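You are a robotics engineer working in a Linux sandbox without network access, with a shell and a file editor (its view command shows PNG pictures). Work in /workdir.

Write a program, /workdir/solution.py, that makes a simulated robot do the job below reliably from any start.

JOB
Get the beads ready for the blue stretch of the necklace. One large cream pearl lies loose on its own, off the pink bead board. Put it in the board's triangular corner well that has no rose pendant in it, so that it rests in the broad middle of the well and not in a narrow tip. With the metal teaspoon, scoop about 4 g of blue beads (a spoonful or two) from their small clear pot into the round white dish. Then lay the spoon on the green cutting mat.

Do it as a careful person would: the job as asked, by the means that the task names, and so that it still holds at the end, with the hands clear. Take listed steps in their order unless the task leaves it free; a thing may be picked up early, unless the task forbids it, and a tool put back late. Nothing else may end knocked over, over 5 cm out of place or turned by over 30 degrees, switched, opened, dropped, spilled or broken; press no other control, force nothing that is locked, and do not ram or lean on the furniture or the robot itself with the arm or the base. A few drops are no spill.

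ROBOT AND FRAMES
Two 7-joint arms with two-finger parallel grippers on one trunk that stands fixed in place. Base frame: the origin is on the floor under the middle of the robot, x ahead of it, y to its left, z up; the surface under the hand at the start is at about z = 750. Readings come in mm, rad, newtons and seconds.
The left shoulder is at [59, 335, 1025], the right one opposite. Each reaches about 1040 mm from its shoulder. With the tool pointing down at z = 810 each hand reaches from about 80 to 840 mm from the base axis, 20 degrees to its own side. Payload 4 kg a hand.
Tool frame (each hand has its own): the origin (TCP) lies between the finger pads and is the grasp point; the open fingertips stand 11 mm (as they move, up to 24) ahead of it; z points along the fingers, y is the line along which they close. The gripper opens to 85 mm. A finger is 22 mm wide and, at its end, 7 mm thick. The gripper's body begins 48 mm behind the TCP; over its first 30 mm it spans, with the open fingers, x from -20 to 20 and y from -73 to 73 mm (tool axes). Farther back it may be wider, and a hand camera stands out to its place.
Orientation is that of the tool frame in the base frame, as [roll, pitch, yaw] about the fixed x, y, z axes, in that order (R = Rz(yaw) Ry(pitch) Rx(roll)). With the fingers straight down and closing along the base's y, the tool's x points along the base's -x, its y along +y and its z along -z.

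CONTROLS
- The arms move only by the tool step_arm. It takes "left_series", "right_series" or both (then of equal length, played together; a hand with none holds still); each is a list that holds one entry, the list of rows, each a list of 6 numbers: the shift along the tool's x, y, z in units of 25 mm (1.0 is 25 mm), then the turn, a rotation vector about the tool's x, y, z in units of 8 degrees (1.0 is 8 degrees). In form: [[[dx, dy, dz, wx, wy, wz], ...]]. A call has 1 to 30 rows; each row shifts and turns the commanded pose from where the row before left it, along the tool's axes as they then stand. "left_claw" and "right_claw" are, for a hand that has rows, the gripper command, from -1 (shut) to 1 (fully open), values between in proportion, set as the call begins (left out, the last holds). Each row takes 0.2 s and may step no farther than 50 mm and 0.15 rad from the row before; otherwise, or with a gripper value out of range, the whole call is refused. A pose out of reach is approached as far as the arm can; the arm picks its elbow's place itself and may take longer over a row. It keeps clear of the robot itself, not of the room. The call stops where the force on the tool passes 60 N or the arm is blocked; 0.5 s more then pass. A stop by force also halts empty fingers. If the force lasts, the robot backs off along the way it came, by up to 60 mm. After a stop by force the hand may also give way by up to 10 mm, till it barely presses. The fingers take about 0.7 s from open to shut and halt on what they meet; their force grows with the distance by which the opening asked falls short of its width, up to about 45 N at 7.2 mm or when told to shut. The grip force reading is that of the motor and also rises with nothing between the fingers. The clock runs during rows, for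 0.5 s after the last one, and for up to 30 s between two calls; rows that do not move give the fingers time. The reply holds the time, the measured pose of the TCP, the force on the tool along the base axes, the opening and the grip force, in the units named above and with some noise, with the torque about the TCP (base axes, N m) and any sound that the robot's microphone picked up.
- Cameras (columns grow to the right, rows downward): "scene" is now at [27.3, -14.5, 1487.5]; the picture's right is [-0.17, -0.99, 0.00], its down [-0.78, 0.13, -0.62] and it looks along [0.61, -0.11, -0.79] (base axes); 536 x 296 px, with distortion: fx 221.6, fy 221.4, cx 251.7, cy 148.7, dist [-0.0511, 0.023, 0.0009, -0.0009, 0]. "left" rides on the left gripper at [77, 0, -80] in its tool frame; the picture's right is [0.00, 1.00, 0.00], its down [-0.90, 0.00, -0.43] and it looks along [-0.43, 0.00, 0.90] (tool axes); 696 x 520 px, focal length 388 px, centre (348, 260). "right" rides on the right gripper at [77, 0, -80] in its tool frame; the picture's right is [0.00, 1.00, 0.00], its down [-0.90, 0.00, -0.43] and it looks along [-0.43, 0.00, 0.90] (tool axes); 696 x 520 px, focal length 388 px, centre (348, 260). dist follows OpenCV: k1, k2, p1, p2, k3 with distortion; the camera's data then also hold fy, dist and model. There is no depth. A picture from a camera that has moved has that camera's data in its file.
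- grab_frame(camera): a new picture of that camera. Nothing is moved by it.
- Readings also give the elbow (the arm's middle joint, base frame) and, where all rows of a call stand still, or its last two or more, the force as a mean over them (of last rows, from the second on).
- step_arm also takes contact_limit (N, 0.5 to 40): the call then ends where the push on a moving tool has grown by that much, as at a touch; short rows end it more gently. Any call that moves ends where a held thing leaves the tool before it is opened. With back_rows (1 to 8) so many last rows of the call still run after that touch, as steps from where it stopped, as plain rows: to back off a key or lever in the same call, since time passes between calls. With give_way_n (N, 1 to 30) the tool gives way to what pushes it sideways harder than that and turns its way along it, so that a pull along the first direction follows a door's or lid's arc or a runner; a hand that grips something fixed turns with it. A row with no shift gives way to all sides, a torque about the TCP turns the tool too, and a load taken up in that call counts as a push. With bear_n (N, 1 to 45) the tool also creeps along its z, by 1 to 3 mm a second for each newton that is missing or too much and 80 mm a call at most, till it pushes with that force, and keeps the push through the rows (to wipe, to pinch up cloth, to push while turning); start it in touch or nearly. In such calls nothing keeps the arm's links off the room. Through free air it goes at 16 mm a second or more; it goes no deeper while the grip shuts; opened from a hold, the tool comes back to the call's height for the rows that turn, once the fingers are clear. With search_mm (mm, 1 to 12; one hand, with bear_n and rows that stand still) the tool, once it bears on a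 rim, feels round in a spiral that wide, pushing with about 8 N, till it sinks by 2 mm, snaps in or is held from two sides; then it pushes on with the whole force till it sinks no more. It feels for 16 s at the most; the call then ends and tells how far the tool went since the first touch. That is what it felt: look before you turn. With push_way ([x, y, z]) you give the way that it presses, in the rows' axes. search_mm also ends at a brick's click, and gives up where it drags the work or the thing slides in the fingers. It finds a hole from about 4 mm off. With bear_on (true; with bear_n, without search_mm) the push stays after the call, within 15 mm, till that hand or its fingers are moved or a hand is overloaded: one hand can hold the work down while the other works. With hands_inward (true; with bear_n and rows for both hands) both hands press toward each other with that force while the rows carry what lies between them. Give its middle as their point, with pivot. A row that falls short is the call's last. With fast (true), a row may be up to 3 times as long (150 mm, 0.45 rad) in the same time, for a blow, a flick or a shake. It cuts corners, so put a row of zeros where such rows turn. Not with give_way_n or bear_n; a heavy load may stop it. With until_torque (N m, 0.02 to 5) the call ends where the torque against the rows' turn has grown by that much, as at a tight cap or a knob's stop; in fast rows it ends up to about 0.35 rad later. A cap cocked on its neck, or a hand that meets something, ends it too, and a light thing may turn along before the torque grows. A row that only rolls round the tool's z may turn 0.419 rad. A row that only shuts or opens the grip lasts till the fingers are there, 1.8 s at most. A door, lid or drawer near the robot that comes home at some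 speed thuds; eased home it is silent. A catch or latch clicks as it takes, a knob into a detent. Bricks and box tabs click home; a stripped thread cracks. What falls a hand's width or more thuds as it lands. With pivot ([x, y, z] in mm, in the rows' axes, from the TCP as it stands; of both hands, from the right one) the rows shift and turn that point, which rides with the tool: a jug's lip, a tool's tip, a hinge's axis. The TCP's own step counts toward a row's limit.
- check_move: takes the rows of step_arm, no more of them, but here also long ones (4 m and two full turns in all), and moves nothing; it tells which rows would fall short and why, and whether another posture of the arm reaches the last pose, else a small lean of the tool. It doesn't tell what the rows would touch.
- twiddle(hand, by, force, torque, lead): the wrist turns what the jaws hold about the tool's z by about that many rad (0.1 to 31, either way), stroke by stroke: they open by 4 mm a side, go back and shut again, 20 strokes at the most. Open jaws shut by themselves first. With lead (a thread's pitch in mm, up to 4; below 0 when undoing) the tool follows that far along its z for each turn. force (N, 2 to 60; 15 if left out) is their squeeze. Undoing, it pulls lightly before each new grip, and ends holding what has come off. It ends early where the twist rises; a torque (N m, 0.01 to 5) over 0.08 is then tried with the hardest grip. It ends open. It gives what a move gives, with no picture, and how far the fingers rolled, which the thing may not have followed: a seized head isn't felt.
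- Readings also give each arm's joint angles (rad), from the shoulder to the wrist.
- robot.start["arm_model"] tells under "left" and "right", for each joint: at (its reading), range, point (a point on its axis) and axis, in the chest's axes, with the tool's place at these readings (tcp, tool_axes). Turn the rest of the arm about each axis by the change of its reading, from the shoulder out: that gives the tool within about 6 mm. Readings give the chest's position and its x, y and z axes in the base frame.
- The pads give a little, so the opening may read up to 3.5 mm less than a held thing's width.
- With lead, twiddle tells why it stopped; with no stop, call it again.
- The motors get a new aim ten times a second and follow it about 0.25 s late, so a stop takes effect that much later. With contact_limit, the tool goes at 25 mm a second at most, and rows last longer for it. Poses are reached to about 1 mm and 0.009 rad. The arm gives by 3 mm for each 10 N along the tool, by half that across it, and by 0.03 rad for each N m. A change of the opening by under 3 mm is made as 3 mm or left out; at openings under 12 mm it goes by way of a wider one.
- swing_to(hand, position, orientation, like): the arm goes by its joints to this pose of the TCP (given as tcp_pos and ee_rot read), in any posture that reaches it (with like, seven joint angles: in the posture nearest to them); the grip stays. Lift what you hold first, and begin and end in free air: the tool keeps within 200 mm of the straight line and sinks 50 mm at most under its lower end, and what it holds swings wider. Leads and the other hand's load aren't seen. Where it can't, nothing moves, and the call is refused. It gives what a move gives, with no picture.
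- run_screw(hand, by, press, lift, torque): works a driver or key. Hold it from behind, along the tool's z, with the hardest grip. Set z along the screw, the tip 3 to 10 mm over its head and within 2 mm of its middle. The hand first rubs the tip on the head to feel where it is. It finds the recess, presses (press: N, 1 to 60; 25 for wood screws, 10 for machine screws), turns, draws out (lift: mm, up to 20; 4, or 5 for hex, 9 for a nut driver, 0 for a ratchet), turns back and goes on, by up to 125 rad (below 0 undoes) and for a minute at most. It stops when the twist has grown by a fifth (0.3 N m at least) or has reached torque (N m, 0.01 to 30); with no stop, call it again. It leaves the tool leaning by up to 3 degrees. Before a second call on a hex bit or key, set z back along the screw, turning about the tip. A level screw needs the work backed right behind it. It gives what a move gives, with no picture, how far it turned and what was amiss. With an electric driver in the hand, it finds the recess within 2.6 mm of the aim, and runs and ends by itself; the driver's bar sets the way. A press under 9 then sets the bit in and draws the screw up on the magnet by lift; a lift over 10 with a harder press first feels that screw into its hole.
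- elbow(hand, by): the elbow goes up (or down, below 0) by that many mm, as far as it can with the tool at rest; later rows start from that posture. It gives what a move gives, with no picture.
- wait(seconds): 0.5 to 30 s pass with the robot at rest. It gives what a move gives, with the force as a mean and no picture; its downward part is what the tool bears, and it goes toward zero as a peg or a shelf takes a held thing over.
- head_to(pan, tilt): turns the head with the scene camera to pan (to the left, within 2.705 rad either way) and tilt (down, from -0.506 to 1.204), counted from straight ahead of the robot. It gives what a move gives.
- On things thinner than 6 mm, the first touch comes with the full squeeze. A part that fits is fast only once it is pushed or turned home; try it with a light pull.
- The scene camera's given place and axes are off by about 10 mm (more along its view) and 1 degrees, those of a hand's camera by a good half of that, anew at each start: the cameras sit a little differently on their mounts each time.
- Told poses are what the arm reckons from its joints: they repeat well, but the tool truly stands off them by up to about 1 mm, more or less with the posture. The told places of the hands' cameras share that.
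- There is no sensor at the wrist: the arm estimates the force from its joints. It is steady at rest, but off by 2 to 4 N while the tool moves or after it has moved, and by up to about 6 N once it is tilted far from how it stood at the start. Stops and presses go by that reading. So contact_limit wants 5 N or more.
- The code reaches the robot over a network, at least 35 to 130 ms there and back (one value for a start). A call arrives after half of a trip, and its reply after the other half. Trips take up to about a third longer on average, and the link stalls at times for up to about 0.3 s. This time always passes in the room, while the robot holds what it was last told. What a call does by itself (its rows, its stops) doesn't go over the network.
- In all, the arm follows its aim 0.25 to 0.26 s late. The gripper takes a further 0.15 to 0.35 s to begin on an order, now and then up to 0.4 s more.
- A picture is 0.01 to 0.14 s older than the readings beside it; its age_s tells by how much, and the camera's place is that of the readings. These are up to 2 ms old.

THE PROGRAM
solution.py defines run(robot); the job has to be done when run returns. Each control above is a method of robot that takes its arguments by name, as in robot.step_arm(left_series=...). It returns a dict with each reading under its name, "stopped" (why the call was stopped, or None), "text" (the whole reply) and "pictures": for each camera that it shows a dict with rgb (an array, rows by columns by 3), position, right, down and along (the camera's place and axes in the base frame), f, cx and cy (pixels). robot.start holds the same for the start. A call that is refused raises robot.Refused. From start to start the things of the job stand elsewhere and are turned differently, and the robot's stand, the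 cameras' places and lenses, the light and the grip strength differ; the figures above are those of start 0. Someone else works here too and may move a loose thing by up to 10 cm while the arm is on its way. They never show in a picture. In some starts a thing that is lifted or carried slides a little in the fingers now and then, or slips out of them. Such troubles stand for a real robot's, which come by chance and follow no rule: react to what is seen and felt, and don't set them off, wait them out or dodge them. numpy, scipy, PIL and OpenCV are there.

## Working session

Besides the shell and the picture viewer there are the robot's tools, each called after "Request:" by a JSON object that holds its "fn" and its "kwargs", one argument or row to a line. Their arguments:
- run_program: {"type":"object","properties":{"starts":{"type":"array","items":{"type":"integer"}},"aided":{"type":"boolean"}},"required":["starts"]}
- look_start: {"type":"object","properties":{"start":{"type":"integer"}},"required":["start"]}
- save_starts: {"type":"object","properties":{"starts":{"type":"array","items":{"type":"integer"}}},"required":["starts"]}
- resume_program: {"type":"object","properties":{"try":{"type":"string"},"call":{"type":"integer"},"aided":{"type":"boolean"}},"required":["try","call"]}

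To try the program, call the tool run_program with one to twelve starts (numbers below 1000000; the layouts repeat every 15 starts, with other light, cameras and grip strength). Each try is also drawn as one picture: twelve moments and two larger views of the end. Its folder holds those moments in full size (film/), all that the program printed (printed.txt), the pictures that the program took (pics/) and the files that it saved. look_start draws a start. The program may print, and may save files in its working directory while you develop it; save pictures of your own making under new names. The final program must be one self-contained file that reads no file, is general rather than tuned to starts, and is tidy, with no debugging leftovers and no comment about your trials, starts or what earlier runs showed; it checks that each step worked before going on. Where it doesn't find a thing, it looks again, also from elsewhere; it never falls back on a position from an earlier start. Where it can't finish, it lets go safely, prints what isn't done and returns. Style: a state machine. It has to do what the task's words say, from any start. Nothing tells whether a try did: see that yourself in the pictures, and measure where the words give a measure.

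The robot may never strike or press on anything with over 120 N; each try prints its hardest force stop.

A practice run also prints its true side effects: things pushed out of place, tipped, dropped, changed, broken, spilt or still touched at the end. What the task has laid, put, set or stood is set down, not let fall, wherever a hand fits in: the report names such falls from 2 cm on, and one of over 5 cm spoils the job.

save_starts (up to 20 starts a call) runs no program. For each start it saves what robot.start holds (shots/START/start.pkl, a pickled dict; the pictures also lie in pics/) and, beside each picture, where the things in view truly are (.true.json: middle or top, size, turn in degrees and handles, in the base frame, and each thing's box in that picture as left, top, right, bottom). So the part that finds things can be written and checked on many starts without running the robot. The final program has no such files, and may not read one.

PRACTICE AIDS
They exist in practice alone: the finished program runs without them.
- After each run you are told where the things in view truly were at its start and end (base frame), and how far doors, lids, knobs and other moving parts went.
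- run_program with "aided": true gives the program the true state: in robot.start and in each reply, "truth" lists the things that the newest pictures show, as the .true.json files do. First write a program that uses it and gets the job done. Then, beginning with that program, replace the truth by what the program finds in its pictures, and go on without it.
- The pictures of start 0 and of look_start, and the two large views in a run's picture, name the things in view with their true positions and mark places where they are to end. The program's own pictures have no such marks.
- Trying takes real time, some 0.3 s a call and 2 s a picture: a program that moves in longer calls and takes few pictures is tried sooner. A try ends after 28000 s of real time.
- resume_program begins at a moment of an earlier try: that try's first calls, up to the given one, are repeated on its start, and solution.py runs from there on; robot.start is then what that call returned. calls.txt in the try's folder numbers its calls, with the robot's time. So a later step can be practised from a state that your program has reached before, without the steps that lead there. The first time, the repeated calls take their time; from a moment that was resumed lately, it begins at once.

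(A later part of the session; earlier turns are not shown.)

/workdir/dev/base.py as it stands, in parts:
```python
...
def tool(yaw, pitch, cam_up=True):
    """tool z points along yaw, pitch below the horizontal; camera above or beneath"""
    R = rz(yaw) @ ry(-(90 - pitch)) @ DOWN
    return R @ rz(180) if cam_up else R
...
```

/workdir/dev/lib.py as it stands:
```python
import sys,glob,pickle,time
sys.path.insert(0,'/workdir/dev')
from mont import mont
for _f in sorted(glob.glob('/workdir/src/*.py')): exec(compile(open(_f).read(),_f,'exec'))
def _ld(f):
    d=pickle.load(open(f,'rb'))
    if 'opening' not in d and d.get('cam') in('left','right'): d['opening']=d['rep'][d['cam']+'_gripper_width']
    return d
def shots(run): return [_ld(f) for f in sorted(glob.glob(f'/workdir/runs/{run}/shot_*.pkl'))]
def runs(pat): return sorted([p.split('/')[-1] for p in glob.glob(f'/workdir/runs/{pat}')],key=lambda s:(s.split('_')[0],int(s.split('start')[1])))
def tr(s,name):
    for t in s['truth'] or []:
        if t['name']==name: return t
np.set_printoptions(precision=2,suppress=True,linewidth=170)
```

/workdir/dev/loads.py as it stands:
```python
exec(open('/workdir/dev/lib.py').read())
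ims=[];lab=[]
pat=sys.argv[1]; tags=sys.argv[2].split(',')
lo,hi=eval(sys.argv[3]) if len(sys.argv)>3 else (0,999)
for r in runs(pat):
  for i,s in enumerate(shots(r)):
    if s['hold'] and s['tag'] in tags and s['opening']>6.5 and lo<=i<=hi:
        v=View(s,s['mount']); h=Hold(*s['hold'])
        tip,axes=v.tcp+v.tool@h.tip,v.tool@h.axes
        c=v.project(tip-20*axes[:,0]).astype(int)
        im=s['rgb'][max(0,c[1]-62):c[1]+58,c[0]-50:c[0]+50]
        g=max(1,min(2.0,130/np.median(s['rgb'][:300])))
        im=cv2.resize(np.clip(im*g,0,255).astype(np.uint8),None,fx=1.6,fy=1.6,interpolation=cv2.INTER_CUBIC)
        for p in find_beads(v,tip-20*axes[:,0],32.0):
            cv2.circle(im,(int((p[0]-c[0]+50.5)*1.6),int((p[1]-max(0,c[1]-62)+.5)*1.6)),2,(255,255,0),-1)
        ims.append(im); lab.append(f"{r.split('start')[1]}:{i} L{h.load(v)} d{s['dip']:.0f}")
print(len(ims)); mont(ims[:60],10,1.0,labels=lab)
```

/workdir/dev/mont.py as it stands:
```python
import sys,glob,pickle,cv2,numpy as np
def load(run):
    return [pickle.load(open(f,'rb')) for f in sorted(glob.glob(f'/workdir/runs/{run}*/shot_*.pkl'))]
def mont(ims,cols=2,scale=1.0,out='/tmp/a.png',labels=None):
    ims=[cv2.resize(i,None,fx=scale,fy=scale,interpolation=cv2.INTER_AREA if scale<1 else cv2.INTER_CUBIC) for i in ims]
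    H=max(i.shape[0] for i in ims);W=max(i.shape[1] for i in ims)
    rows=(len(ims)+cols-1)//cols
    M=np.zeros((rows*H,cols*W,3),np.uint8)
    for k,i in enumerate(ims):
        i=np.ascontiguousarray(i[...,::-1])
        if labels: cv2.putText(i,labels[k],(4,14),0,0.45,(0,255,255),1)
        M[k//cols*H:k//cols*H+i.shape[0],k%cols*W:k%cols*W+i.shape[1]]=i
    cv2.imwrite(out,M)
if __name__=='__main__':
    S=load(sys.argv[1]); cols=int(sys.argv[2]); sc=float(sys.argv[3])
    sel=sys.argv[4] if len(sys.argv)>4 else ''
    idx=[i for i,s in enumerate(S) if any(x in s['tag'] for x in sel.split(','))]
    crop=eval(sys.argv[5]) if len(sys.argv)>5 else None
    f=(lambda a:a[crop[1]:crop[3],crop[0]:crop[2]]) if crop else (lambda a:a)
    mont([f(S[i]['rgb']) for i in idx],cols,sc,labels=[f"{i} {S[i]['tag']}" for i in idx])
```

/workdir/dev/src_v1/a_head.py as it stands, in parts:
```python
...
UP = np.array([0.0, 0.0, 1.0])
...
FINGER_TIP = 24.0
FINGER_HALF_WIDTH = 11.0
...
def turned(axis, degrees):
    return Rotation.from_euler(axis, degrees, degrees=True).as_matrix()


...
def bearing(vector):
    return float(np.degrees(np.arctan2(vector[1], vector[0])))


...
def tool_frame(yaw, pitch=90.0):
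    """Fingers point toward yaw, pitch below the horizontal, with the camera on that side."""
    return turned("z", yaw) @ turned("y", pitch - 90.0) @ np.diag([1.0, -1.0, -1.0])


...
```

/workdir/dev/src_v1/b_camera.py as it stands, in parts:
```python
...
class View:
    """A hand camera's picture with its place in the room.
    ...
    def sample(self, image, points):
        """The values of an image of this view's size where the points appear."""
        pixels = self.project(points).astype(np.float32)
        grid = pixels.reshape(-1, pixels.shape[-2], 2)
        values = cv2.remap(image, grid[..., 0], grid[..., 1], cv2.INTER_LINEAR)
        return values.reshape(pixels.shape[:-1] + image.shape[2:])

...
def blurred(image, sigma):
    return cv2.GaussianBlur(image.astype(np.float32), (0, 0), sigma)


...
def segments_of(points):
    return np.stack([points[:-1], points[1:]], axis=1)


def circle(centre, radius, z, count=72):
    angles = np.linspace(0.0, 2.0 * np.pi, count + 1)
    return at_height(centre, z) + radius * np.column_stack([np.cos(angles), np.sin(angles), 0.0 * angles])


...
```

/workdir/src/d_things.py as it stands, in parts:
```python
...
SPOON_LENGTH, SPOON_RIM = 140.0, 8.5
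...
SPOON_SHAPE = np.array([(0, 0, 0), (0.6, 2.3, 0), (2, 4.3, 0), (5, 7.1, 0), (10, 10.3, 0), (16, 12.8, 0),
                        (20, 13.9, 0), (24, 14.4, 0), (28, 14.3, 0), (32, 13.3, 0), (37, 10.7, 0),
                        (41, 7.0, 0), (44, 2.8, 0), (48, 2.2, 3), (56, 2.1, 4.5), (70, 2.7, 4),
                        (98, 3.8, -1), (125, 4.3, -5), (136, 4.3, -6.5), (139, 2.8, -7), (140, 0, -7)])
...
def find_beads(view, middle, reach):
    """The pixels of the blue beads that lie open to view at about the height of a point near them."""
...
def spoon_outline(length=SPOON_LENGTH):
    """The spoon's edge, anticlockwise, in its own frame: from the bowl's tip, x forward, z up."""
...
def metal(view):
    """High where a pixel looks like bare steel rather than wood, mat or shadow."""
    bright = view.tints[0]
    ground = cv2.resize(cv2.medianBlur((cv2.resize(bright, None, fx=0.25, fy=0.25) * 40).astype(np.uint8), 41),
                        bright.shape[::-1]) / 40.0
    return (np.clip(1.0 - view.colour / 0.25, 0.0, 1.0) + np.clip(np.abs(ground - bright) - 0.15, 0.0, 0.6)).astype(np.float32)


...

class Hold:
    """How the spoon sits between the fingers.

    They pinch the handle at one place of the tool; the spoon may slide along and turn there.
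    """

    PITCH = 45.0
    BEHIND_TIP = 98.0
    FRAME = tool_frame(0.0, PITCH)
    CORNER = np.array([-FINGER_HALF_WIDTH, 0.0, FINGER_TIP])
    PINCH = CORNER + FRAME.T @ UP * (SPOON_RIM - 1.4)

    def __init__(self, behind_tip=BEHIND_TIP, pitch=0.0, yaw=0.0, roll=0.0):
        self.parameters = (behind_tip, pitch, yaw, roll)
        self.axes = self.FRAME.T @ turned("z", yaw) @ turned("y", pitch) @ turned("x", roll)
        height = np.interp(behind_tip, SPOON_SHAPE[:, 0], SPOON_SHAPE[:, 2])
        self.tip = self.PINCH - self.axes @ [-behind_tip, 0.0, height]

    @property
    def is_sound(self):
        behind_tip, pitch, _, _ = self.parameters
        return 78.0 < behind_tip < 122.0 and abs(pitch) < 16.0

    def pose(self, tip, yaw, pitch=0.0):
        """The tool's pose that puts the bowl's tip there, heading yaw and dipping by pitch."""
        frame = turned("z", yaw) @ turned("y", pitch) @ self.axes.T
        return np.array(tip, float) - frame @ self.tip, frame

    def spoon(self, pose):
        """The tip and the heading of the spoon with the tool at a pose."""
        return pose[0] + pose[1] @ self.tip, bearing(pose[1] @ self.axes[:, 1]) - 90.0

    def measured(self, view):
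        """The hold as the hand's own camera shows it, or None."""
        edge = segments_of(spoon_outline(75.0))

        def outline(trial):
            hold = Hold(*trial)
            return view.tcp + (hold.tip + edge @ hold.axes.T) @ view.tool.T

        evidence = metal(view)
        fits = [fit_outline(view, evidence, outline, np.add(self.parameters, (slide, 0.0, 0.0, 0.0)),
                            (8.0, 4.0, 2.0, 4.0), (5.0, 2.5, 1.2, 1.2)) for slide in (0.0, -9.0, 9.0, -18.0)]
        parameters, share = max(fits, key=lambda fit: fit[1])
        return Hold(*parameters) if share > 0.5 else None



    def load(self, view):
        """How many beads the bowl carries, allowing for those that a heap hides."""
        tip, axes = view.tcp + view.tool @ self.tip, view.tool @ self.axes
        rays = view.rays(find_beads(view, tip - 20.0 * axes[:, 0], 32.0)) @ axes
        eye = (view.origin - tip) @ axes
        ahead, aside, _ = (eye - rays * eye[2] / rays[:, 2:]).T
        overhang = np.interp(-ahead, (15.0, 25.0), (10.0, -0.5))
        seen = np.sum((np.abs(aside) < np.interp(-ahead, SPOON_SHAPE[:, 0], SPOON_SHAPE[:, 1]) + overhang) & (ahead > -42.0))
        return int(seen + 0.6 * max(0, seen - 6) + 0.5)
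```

View /tmp/a.png

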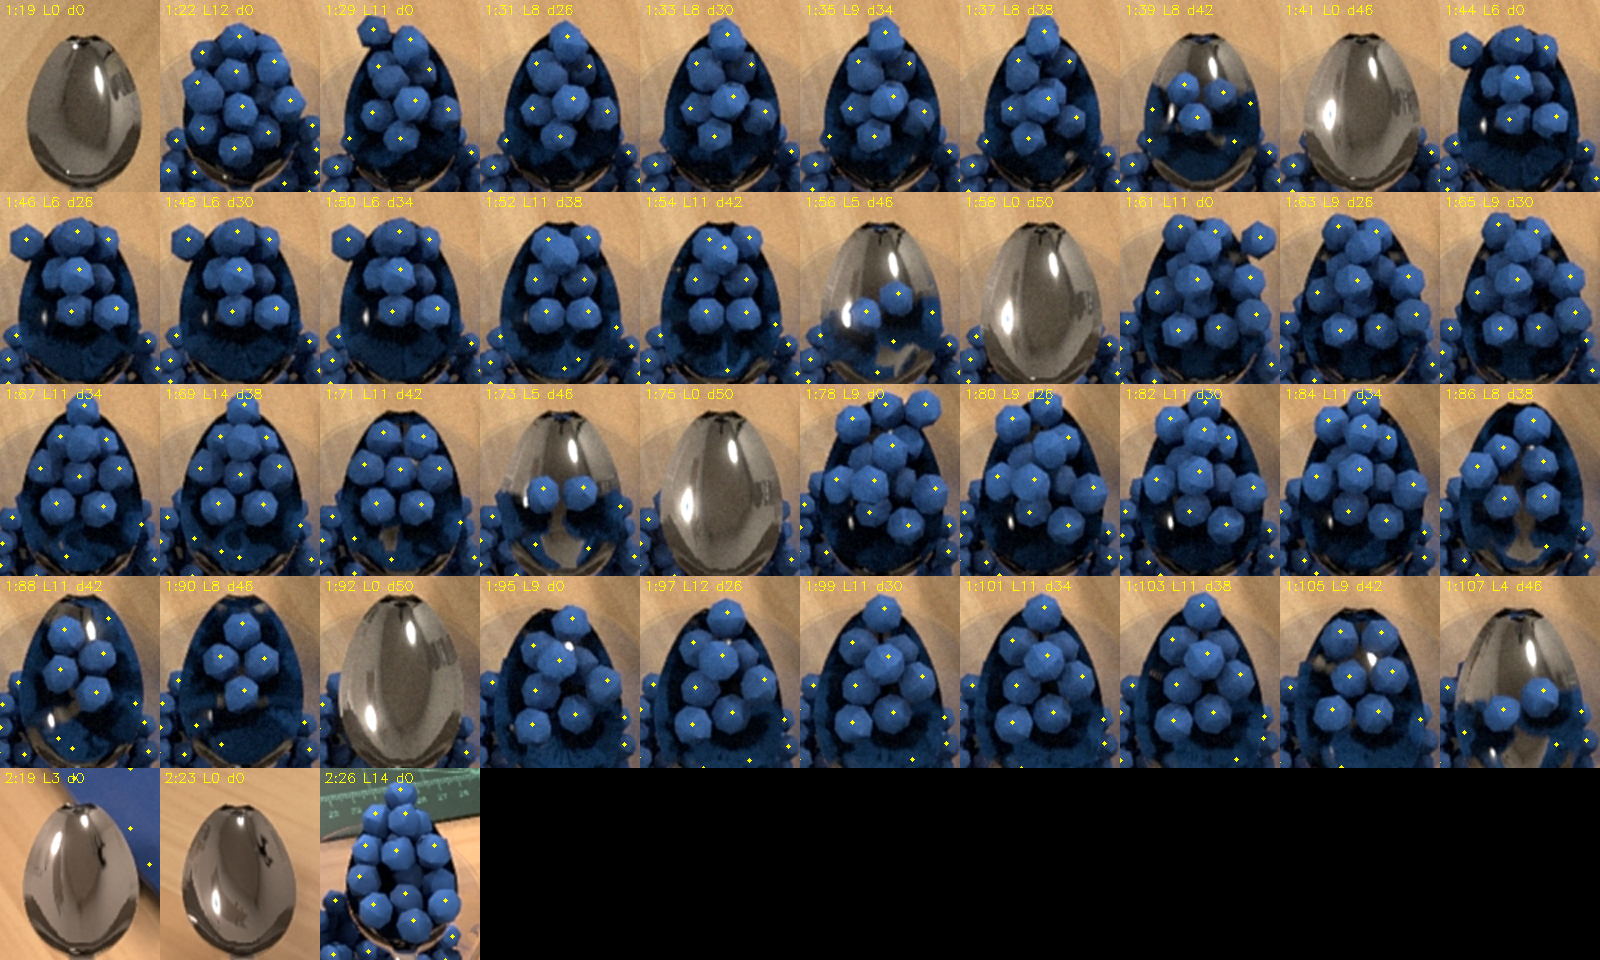

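```bash
cd /workdir; cat > /tmp/f.py <<'E'
exec(open('/workdir/dev/lib.py').read())
W=np.full((7*170,900,3),255,np.uint8)
ims=[];lab=[]
for r in runs('01[89]_*'):
  im=np.full((300,380,3),255,np.uint8)
  for i,s in enumerate(shots(r)):
    if s['hold'] and s['tag'] in ('check_load','weigh') and s['opening']>6.5:
        v=View(s,s['mount']); h=Hold(*s['hold'])
        tip,axes=v.tcp+v.tool@h.tip,v.tool@h.axes
        mid,reach=(tip-20*axes[:,0],26.) if s['tag']=='check_load' else (s['state']['dish']+8*UP,50.)
        px=find_beads(v,mid,reach)
        if s['tag']=='check_load' and len(px):
            rays=v.rays(px)@axes; eye=(v.origin-tip)@axes
            a,b,_=(eye-rays*eye[2]/rays[:,2:]).T
            px=px[(np.abs(b)<np.interp(-a,SPOON_SHAPE[:,0],SPOON_SHAPE[:,1])+np.interp(-a,(15,25),(10,-.5)))&(a>-42)]
        rgb=blurred(v.rgb,2.0); ref=np.median(v.rgb[...,1][v.clear])
        for x,y in px:
            c=rgb[y,x]
            cv2.circle(im,(int(c[0]/c[2]*600),int(299-c[0]/ref*500)),2,(255,0,0) if s['tag']=='check_load' else (0,160,0),-1)
  for g in np.arange(0,.7,.1): cv2.line(im,(int(g*600),0),(int(g*600),299),(200,200,200)); cv2.line(im,(0,int(299-g*500)),(379,int(299-g*500)),(200,200,200))
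  ims.append(im); lab.append(r)
mont(ims,4,1.0,labels=lab)
E
python3 /tmp/f.py
```

```text
(no output)
```

View /tmp/a.png

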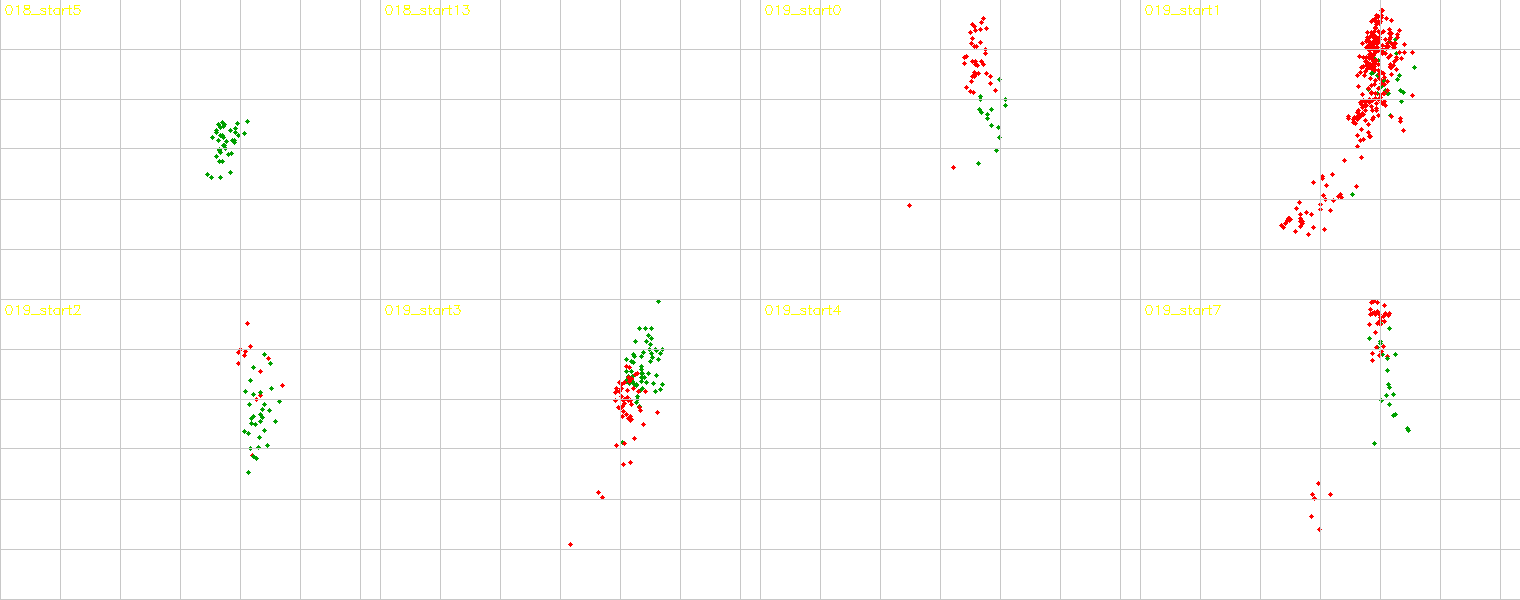

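```bash
cd /workdir; python3 dev/loads.py '019_start[0347]' check_load; for r in 0 3 7; do grep -E '  load|  dish| pour ' runs/019_start$r/log.txt | awk '{printf "%s%s ", substr($2,1,1), ($2=="pour"?"|":$3)}'; echo; done
```

```text
26
l0 l8 l0 p| d8 d8 l12 l14 l14 l8 l0 p| d15 d15 l0 l0 l0 l0 
l0 l12 l0 p| d13 d13 l0 l0 l0 l8 l8 l9 l8 l9 l6 l0 p| d17 d17 
l0 l9 l0 p| d11 d10 l11 l12 l12 l9 l3 l0 p| d13 d13 l0 l0 l0 l0 l2 l0 p| d13 d14 
```

View /tmp/a.png

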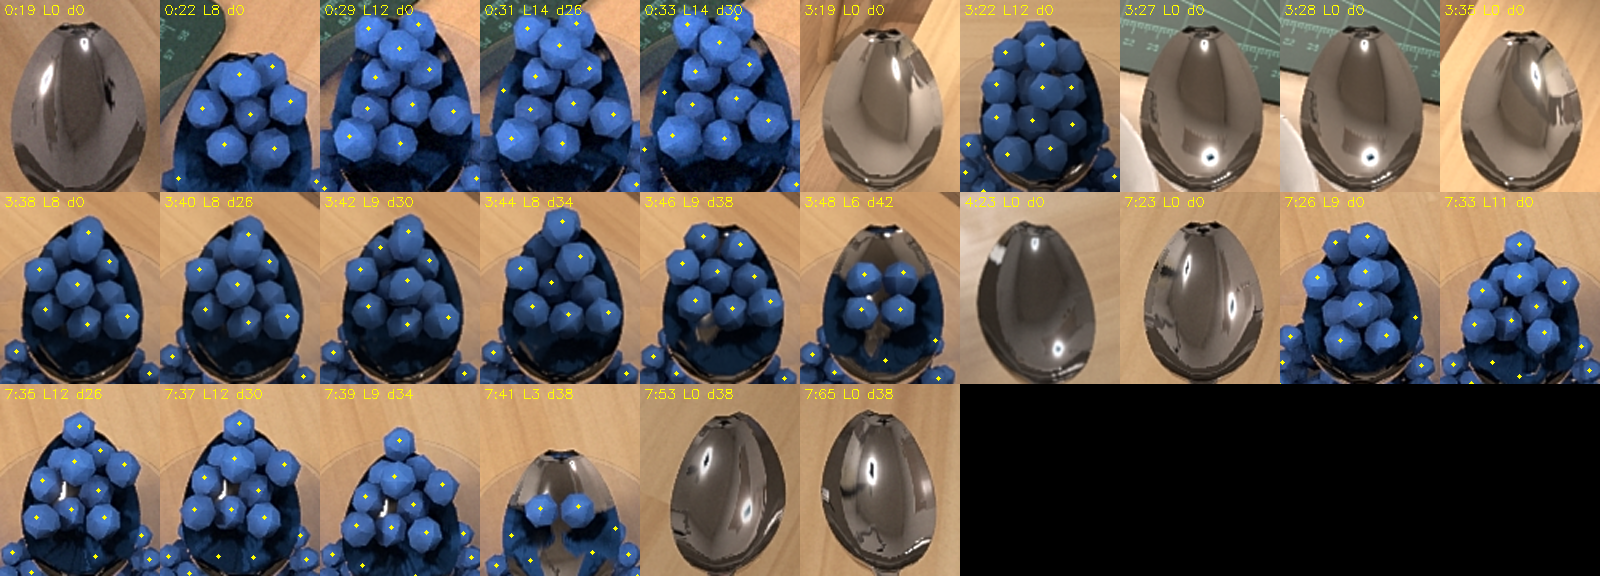

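```bash
cd /workdir; rm -rf dev/src_v2; cp -r src dev/src_v2; python3 - <<'E'
import re
p='src/d_things.py'; s=open(p).read()
a=s.index('class Hold:')
s=s[:a]+'''class Hold:
    """How the spoon sits between the fingers.

    They pinch the handle at one place of the tool; the spoon may slide along and turn there.
    As the handle tapers, the fingers' opening tells of a slide, too.
    """

    PITCH = 45.0
    BEHIND_TIP = 98.0
    SLIDE_PER_OPENING = 14.5
    FRAME = tool_frame(0.0, PITCH)
    CORNER = np.array([-FINGER_HALF_WIDTH, 0.0, FINGER_TIP])
    PINCH = CORNER + FRAME.T @ UP * (SPOON_RIM - 1.4)

    def __init__(self, behind_tip=BEHIND_TIP, pitch=0.0, yaw=0.0, roll=0.0, opening=None):
        self.parameters, self.opening = (behind_tip, pitch, yaw, roll), opening
        self.axes = self.FRAME.T @ turned("z", yaw) @ turned("y", pitch) @ turned("x", roll)
        height = np.interp(behind_tip, SPOON_SHAPE[:, 0], SPOON_SHAPE[:, 2])
        self.tip = self.PINCH - self.axes @ [-behind_tip, 0.0, height]

    @property
    def is_secure(self):
        _, pitch, _, roll = self.parameters
        return abs(pitch) < 16.0 and abs(roll) < 11.0

    @property
    def can_scoop(self):
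        return self.is_secure and self.parameters[0] > 84.0

    def pose(self, tip, yaw, pitch=0.0):
        """The tool's pose that puts the bowl's tip there, heading yaw and dipping by pitch."""
        frame = turned("z", yaw) @ turned("y", pitch) @ self.axes.T
        return np.array(tip, float) - frame @ self.tip, frame

    def spoon(self, pose):
        """The tip and the heading of the spoon with the tool at a pose."""
        return pose[0] + pose[1] @ self.tip, bearing(pose[1] @ self.axes[:, 1]) - 90.0

    def felt(self, opening):
        """The hold after the slide that a new opening tells of."""
        behind_tip, *turn = self.parameters
        return Hold(behind_tip + self.SLIDE_PER_OPENING * (opening - self.opening), *turn, opening)

    def seen(self, view):
        """The hold as the hand's own camera shows it, or None."""
        edge = segments_of(spoon_outline(75.0))

        def outline(trial):
            hold = Hold(*trial)
            return view.tcp + (hold.tip + edge @ hold.axes.T) @ view.tool.T

        evidence, best = np.maximum(metal(view), view.blue), (None, 0.0)
        for change in ((0.0, 0.0), (0.0, 5.0), (0.0, -5.0), (-6.0, 0.0), (6.0, 0.0), (0.0, 11.0)):
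            fit = fit_outline(view, evidence, outline, np.add(self.parameters, (*change, 0.0, 0.0)),
                              (2.0, 3.0, 1.0, 2.5), (4.0, 2.0, 1.2))
            best = max(best, fit, key=lambda fit: fit[1])
            if best[1] > 0.8:
                break
        return Hold(*best[0], self.opening) if best[1] > 0.5 else None

    def load(self, view):
        """How many beads the bowl carries, allowing for those that a heap hides."""
        tip, axes = view.tcp + view.tool @ self.tip, view.tool @ self.axes
        pixels = find_beads(view, tip - 20.0 * axes[:, 0], 32.0)
        rays, eye = view.rays(pixels) @ axes, (view.origin - tip) @ axes
        ahead, aside, _ = (eye - rays * eye[2] / rays[:, 2:]).T
        overhang = np.interp(-ahead, (15.0, 25.0), (10.0, -0.5))
        inside = (np.abs(aside) < np.interp(-ahead, SPOON_SHAPE[:, 0], SPOON_SHAPE[:, 1]) + overhang) & (ahead > -42.0)
        red = blurred(view.rgb[..., 0], 2.0)[pixels[inside, 1], pixels[inside, 0]]
        seen = np.sum(red > 0.5 * red.max(initial=0.0))
        return int(seen + 0.6 * max(0, seen - 6) + 0.5)


'''
open(p,'w').write(s)
E
cat > dev/holds.py <<'E'
exec(open('/workdir/dev/lib.py').read())
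for r in runs(sys.argv[1]):
  h=None
  for i,s in enumerate(shots(r)):
    if not s['hold']: h=None; continue
    if s['tag'] not in sys.argv[2].split(','): continue
    v=View(s,s['mount'])
    if h is None: h=Hold(opening=s['opening'])
    if s['opening']<4: continue
    t0=time.time(); f=h.felt(s['opening'])
    sh=[]; _f=fit_outline
    def spy(*a):
        o=_f(*a); sh.append(round(o[1],2)); return o
    fit_outline=spy; m=f.seen(v); fit_outline=_f
    h=m or f
    t=tr(s,'teaspoon'); ax=v.tool@h.axes; c=v.tcp+v.tool@h.tip+ax@[-70,0,-1.5]
    print(r[9:],i,s['tag'][:6],s['opening'],np.round(h.parameters,1),'OK' if m else 'none',max(sh),len(sh),'err',np.round(ax.T@(c-t['centre']),1),'tilt %.0f/%d'%(np.degrees(np.arccos(ax[2,2])),t['tilt']),'L',h.load(v))
E
python3 dev/holds.py '019_start[07]' check_load,aim_at_pot,pour,shed | cut -c1-120
```

```text
0 19 check_ 7.8 [96.8 -1.9  0.4 -2.4] OK 0.97 1 err [-0.6 -0.4  0.8] tilt 3/0 L 0
0 20 aim_at 7.8 [95.4 -0.9  0.2 -0.9] OK 0.84 1 err [-0.7 -0.3  0.6] tilt 29/32 L 0
0 22 check_ 7.0 [88.  -2.2 -0.1 -4. ] OK 0.7 6 err [ 1.  -0.3 -1.3] tilt 4/3 L 9
0 23 pour 7.0 [87.6 -2.4 -0.1 -3. ] OK 0.71 6 err [ 0.8 -1.2 -0.6] tilt 3/4 L 8
0 24 pour 6.7 [84.1 -3.3  0.1 -1.3] OK 0.69 6 err [-0.2 -0.7 -1. ] tilt 3/4 L 0
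0 27 aim_at 6.7 [82.  -2.4 -0.  -0.4] OK 0.79 6 err [ 0.5 -0.6 -0.9] tilt 29/33 L 0
0 29 check_ 6.7 [82.3 -2.8 -0.   1.5] OK 0.65 6 err [ 1.2 -0.3 -1.7] tilt 1/4 L 12
0 30 shed 6.7 [82.2 -3.3 -0.1  1.2] OK 0.65 6 err [ 1.4 -0.1 -1.3] tilt 2/3 L 12
0 31 check_ 6.7 [82.1 -3.5 -0.1  2.5] OK 0.66 6 err [ 1.2 -0.6 -1.3] tilt 2/4 L 12
0 32 shed 6.7 [82.1 -3.5 -0.1  2.3] OK 0.66 6 err [ 1.3 -0.1 -1.5] tilt 2/4 L 12
0 33 check_ 6.7 [82.2 -3.5 -0.1  3.5] OK 0.64 6 err [ 1.7 -0.2 -1. ] tilt 3/4 L 12
0 34 shed 6.7 [82.3 -3.1 -0.1  3.3] OK 0.69 6 err [ 1.  -0.3 -0.8] tilt 3/3 L 12
0 35 check_ 6.3 [78.8 -1.6 -0.1  1.7] OK 0.63 6 err [ 1.4 -0.2 -2.1] tilt 1/5 L 8
0 36 pour 6.3 [79.1 -1.1 -0.4  2.9] OK 0.58 6 err [ 1.  -0.3 -1.9] tilt 3/5 L 8
0 37 pour 5.9 [73.3 -1.1 -0.4  2.9] none 0.47 6 err [ 7.1 -0.6 -3.5] tilt 3/7 L 0
0 40 aim_at 5.5 [67.5 -1.1 -0.4  2.9] none 0.49 6 err [ 9.2 -0.1 -5.3] tilt 31/40 L 0
0 41 check_ 5.5 [67.5 -1.1 -0.4  2.9] none 0.49 6 err [ 9.9  0.1 -4.7] tilt 3/10 L 0
0 42 aim_at 5.5 [67.5 -1.1 -0.4  2.9] none 0.45 6 err [11.1  0.4 -5.5] tilt 31/45 L 0
0 44 check_ 5.2 [63.1 -1.1 -0.4  2.9] none 0.31 6 err [ 8.1  0.4 -5.5] tilt 25/13 L 0
0 45 aim_at 5.2 [63.1 -1.1 -0.4  2.9] none 0.42 6 err [ 7.6  0.5 -6.2] tilt 34/40 L 0
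0 46 aim_at 5.2 [63.1 -1.1 -0.4  2.9] none 0.47 6 err [ 7.8 -0.  -5.6] tilt 35/40 L 0
0 47 check_ 5.2 [63.1 -1.1 -0.4  2.9] none 0.43 6 err [ 8.5  0.6 -5.9] tilt 25/13 L 0
0 48 aim_at 5.2 [63.1 -1.1 -0.4  2.9] none 0.47 6 err [ 7.9  0.7 -6.3] tilt 35/40 L 0
0 50 check_ 5.2 [63.1 -1.1 -0.4  2.9] none 0.45 6 err [ 8.7  0.5 -6. ] tilt 60/43 L 0
7 23 check_ 7.8 [97.6 -1.2 -0.4 -1.4] OK 0.87 1 err [-0.5  0.1  0.5] tilt 2/0 L 0
7 24 aim_at 7.0 [90.3  3.6  0.1  2.8] OK 0.83 1 err [ 0.4  0.3 -0.4] tilt 34/35 L 0
7 26 check_ 7.0 [87.7 -0.4 -0.2  5.5] OK 0.74 6 err [-0.7  0.4  1.3] tilt 5/2 L 8
7 27 pour 7.0 [88.6  1.6 -0.5 14.4] OK 0.53 6 err [-0.1  0.2  0.5] tilt 12/2 L 8
7 28 pour 7.0 [88.6  1.6 -0.5 14.4] none 0.44 6 err [0.  0.8 0.7] tilt 12/2 L 0
7 31 aim_at 7.0 [89.   3.5 -0.2  1. ] OK 0.77 6 err [0.4 0.2 0.1] tilt 30/31 L 0
7 33 check_ 6.7 [84.8  3.4 -0.5  1.7] OK 0.69 6 err [-0.7 -0.2  0.1] tilt 2/5 L 9
7 34 shed 6.7 [85.   3.6 -0.5  2.5] OK 0.67 6 err [-0.5 -0.3 -0. ] tilt 3/5 L 9
7 35 check_ 6.7 [84.9  0.9 -0.4  3. ] OK 0.72 6 err [-0.6 -0.3  0.2] tilt 4/2 L 11
7 36 shed 6.7 [84.6 -0.2 -0.5  3.5] OK 0.66 6 err [ 0.3 -0.1  0.4] tilt 5/2 L 9
7 37 check_ 6.7 [84.2 -0.5 -0.5  2.7] OK 0.69 6 err [-1.  -0.2  0.4] tilt 5/2 L 9
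7 38 shed 6.7 [84.4 -0.5 -0.5  2.8] OK 0.69 6 err [-0.8 -0.2  0.3] tilt 5/2 L 9
7 39 check_ 6.7 [80.9  1.4 -0.8 -0. ] OK 0.58 6 err [-0.7 -0.5  0.3] tilt 2/4 L 9
7 40 shed 6.7 [80.4  0.9 -0.7 -0.4] OK 0.57 6 err [-0.8 -0.4 -0.6] tilt 3/4 L 11
7 41 check_ 6.7 [82.   4.3 -0.5  1. ] OK 0.73 6 err [ 0.4  0.5 -0.2] tilt 2/4 L 2
7 42 pour 6.7 [84.1  8.5 -0.4  2.9] OK 0.51 6 err [ 2.  -0.2 -1.5] tilt 6/4 L 2
7 43 pour 6.3 [78.3  8.5 -0.4  2.9] none 0.44 6 err [ 0.3  0.1 -1.3] tilt 6/5 L 0
7 46 aim_at 6.3 [74.2  5.5  0.3 -3.1] OK 0.64 6 err [-0.4 -0.2 -1.9] tilt 32/36 L 0
7 53 check_ 7.8 [ 97.9  -1.2  -1.  -17.6] OK 0.91 1 err [ 0.4 -0.4  1.2] tilt 17/13 L 0
7 65 check_ 7.8 [98.3 -1.5  0.3 20.7] OK 0.91 1 err [-0.7  0.2  0.9] tilt 21/18 L 0
7 66 aim_at 7.8 [98.  -1.7  0.4 20.4] OK 0.86 1 err [-0.9  1.   0.9] tilt 35/36 L 0
```

```bash
cd /workdir; python3 - <<'E'
p='src/d_things.py'; s=open(p).read()
s=s.replace('''        height = np.interp(behind_tip, SPOON_SHAPE[:, 0], SPOON_SHAPE[:, 2])
        self.tip = self.PINCH - self.axes @ [-behind_tip, 0.0, height]
''','''        self.tip = self.PINCH + self.axes @ [behind_tip, 0.0, 1.0]
''')
s=s.replace('''    def seen(self, view):
        """The hold as the hand's own camera shows it, or None."""
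''','''    def seen(self, view, twist=0.1):
        """The hold as the hand's own camera shows it, or None; twist is how far yaw and roll may be off."""
''')
s=s.replace('(2.0, 3.0, 1.0, 2.5), (4.0, 2.0, 1.2))','(2.0, 3.0, twist / 2.0, twist), (4.0, 2.0, 1.2))')
s=s.replace('''            if best[1] > 0.8:
''','''            if best[1] > 0.7:
''')
s=s.replace('SLIDE_PER_OPENING = 14.5','SLIDE_PER_OPENING = 15.0')
open(p,'w').write(s)
E
sed -i 's/m=f.seen(v);/m=f.seen(v,4.0) if h.parameters[3]==0 else f.seen(v);/' dev/holds.py
python3 dev/holds.py '019_start[07]' check_load,aim_at_pot | cut -c1-120 | awk 'NR%2==1'
cat > /tmp/l.py <<'E'
exec(open('/workdir/dev/lib.py').read())
T={1:{22:15,29:9,31:8,33:8,35:8,37:8,39:3,41:0,44:9,46:9,48:9,50:9,52:7,54:7,56:2,61:12,63:11,65:11,67:9,69:9,71:7,73:2,78:11,80:10,82:10,84:10,86:6,88:5,90:4,95:9,97:9,99:9,101:9,103:9,105:7,107:2},
2:{26:16,19:0},0:{22:8,29:10,31:10,33:10,35:7},3:{22:13,38:10,40:10,42:10,44:9,46:8,48:4},7:{26:11,33:10,35:10,37:10,39:10,41:2}}
rows=[]
for k,d in T.items():
  S=shots(f'019_start{k}'); h=None
  for i,s in enumerate(S):
    if not s['hold']: h=None; continue
    if s['tag'] not in('check_load','aim_at_pot') or s['opening']<4: continue
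    v=View(s,s['mount'])
    f=Hold(opening=s['opening']) if h is None else h.felt(s['opening'])
    h=f.seen(v,4.0 if h is None else 0.1) or f
    if i in d:
        tip,axes=v.tcp+v.tool@h.tip,v.tool@h.axes
        a,b=np.meshgrid(np.arange(-6,42,.5),np.arange(-20,20.1,.5),indexing='ij')
        zone=np.abs(b)<np.interp(a,SPOON_SHAPE[:,0],SPOON_SHAPE[:,1])+np.interp(a,(15,25),(10,-.5))
        P=tip+np.stack([-a,b,0*a],-1)@axes.T
        red=v.sample(blurred(v.rgb[...,0],0.8),P); bl=v.sample(v.blue,P)>0.9
        m=zone&bl
        top=np.percentile(red[m],97) if m.sum()>20 else 1e9
        area=(m&(red>0.5*top)).sum()*.25/(np.pi*3.6**2)
        rows.append((d[i],h.load(v),area,k,i))
for r in sorted(rows): print('%d L%d a%.1f (%d:%d)'%r,end=' | ')
E
python3 /tmp/l.py
```

```text
0 19 check_ 7.8 [96.8 -1.8  0.4 -2.5] OK 0.97 1 err [-0.6 -0.4  0.9] tilt 3/0 L 0
0 22 check_ 7.0 [87.8 -1.1 -0.1 -2.5] OK 0.66 6 err [ 0.7 -0.3  0.1] tilt 2/3 L 9
0 29 check_ 6.7 [81.9 -1.  -0.1 -2.4] OK 0.65 6 err [ 0.8 -0.4  0.7] tilt 3/4 L 12
0 33 check_ 6.7 [81.9 -0.8 -0.1 -2.2] OK 0.67 6 err [ 1.3 -0.4  1.3] tilt 3/4 L 12
0 40 aim_at 5.5 [66.9 16.4  0.  -2.2] OK 0.52 6 err [ 8.  -0.4  3.3] tilt 49/40 L 0
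0 42 aim_at 5.5 [58.6  6.2 -0.  -2.2] none 0.43 6 err [2.  0.2 1.3] tilt 39/45 L 0
0 45 aim_at 5.2 [54.1  6.2 -0.  -2.2] none 0.37 6 err [-1.6  0.4  1. ] tilt 38/40 L 0
0 47 check_ 5.2 [54.1  6.2 -0.  -2.2] none 0.36 6 err [-0.7  0.5  1.4] tilt 20/13 L 0
0 50 check_ 5.2 [54.1  6.2 -0.  -2.2] none 0.23 6 err [-0.5  0.3  1.3] tilt 53/43 L 0
7 24 aim_at 7.0 [89.8  3.9 -0.1 -1.5] OK 0.8 1 err [-0.2  0.1  0.8] tilt 34/35 L 0
7 31 aim_at 7.0 [88.3  4.  -0.1 -1.4] OK 0.72 3 err [-0.3  0.2  1.5] tilt 31/31 L 0
7 35 check_ 6.7 [84.3  2.  -0.3 -1.4] OK 0.64 6 err [-1.2 -0.5  2.2] tilt 2/2 L 11
7 39 check_ 6.7 [80.2  3.6 -0.6 -1.3] OK 0.57 6 err [-1.5 -0.6  2.9] tilt 1/4 L 9
7 46 aim_at 6.3 [74.   8.7 -0.1 -1.3] OK 0.67 6 err [-0.8 -0.1  2.1] tilt 35/36 L 0
7 65 check_ 7.8 [98.3 -1.5  0.3 20.8] OK 0.91 1 err [-0.8  0.2  0.9] tilt 21/18 L 0
0 L0 a0.0 (1:41) | 0 L3 a5.5 (2:19) | 2 L2 a2.1 (1:56) | 2 L2 a2.4 (1:73) | 2 L2 a3.4 (7:41) | 2 L4 a2.8 (1:107) | 3 L3 a3.2 (1:39) | 4 L4 a4.2 (3:48) | 4 L5 a4.7 (1:90) | 5 L6 a5.3 (1:88) | 6 L6 a6.4 (1:86) | 7 L6 a6.1 (1:54) | 7 L6 a6.3 (1:52) | 7 L8 a6.9 (1:105) | 7 L8 a7.5 (1:71) | 7 L8 a9.2 (0:35) | 8 L6 a7.5 (1:31) | 8 L8 a7.7 (1:33) | 8 L8 a7.7 (1:37) | 8 L8 a7.9 (1:35) | 8 L9 a8.1 (3:46) | 8 L9 a9.4 (0:22) | 9 L6 a6.9 (1:46) | 9 L6 a6.9 (1:44) | 9 L6 a6.9 (1:50) | 9 L6 a6.9 (1:48) | 9 L6 a8.2 (3:44) | 9 L8 a8.0 (1:29) | 9 L9 a7.0 (1:95) | 9 L9 a7.3 (1:103) | 9 L9 a7.4 (1:99) | 9 L9 a7.5 (1:101) | 9 L9 a7.5 (1:67) | 9 L9 a7.8 (1:69) | 9 L11 a7.4 (1:97) | 10 L8 a8.8 (3:38) | 10 L8 a8.9 (3:40) | 10 L9 a8.8 (3:42) | 10 L9 a9.2 (1:80) | 10 L9 a10.5 (7:39) | 10 L9 a10.6 (7:33) | 10 L9 a10.8 (7:37) | 10 L11 a7.9 (1:84) | 10 L11 a8.5 (1:82) | 10 L11 a11.0 (7:35) | 10 L12 a11.5 (0:29) | 10 L12 a11.6 (0:33) | 10 L12 a11.8 (0:31) | 11 L8 a10.1 (7:26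) | 11 L9 a8.1 (1:63) | 11 L9 a8.5 (1:65) | 11 L11 a9.6 (1:78) | 12 L11 a9.0 (1:61) | 13 L11 a11.4 (3:22) | 15 L12 a10.2 (1:22) | 16 L14 a14.4 (2:26) | 
```

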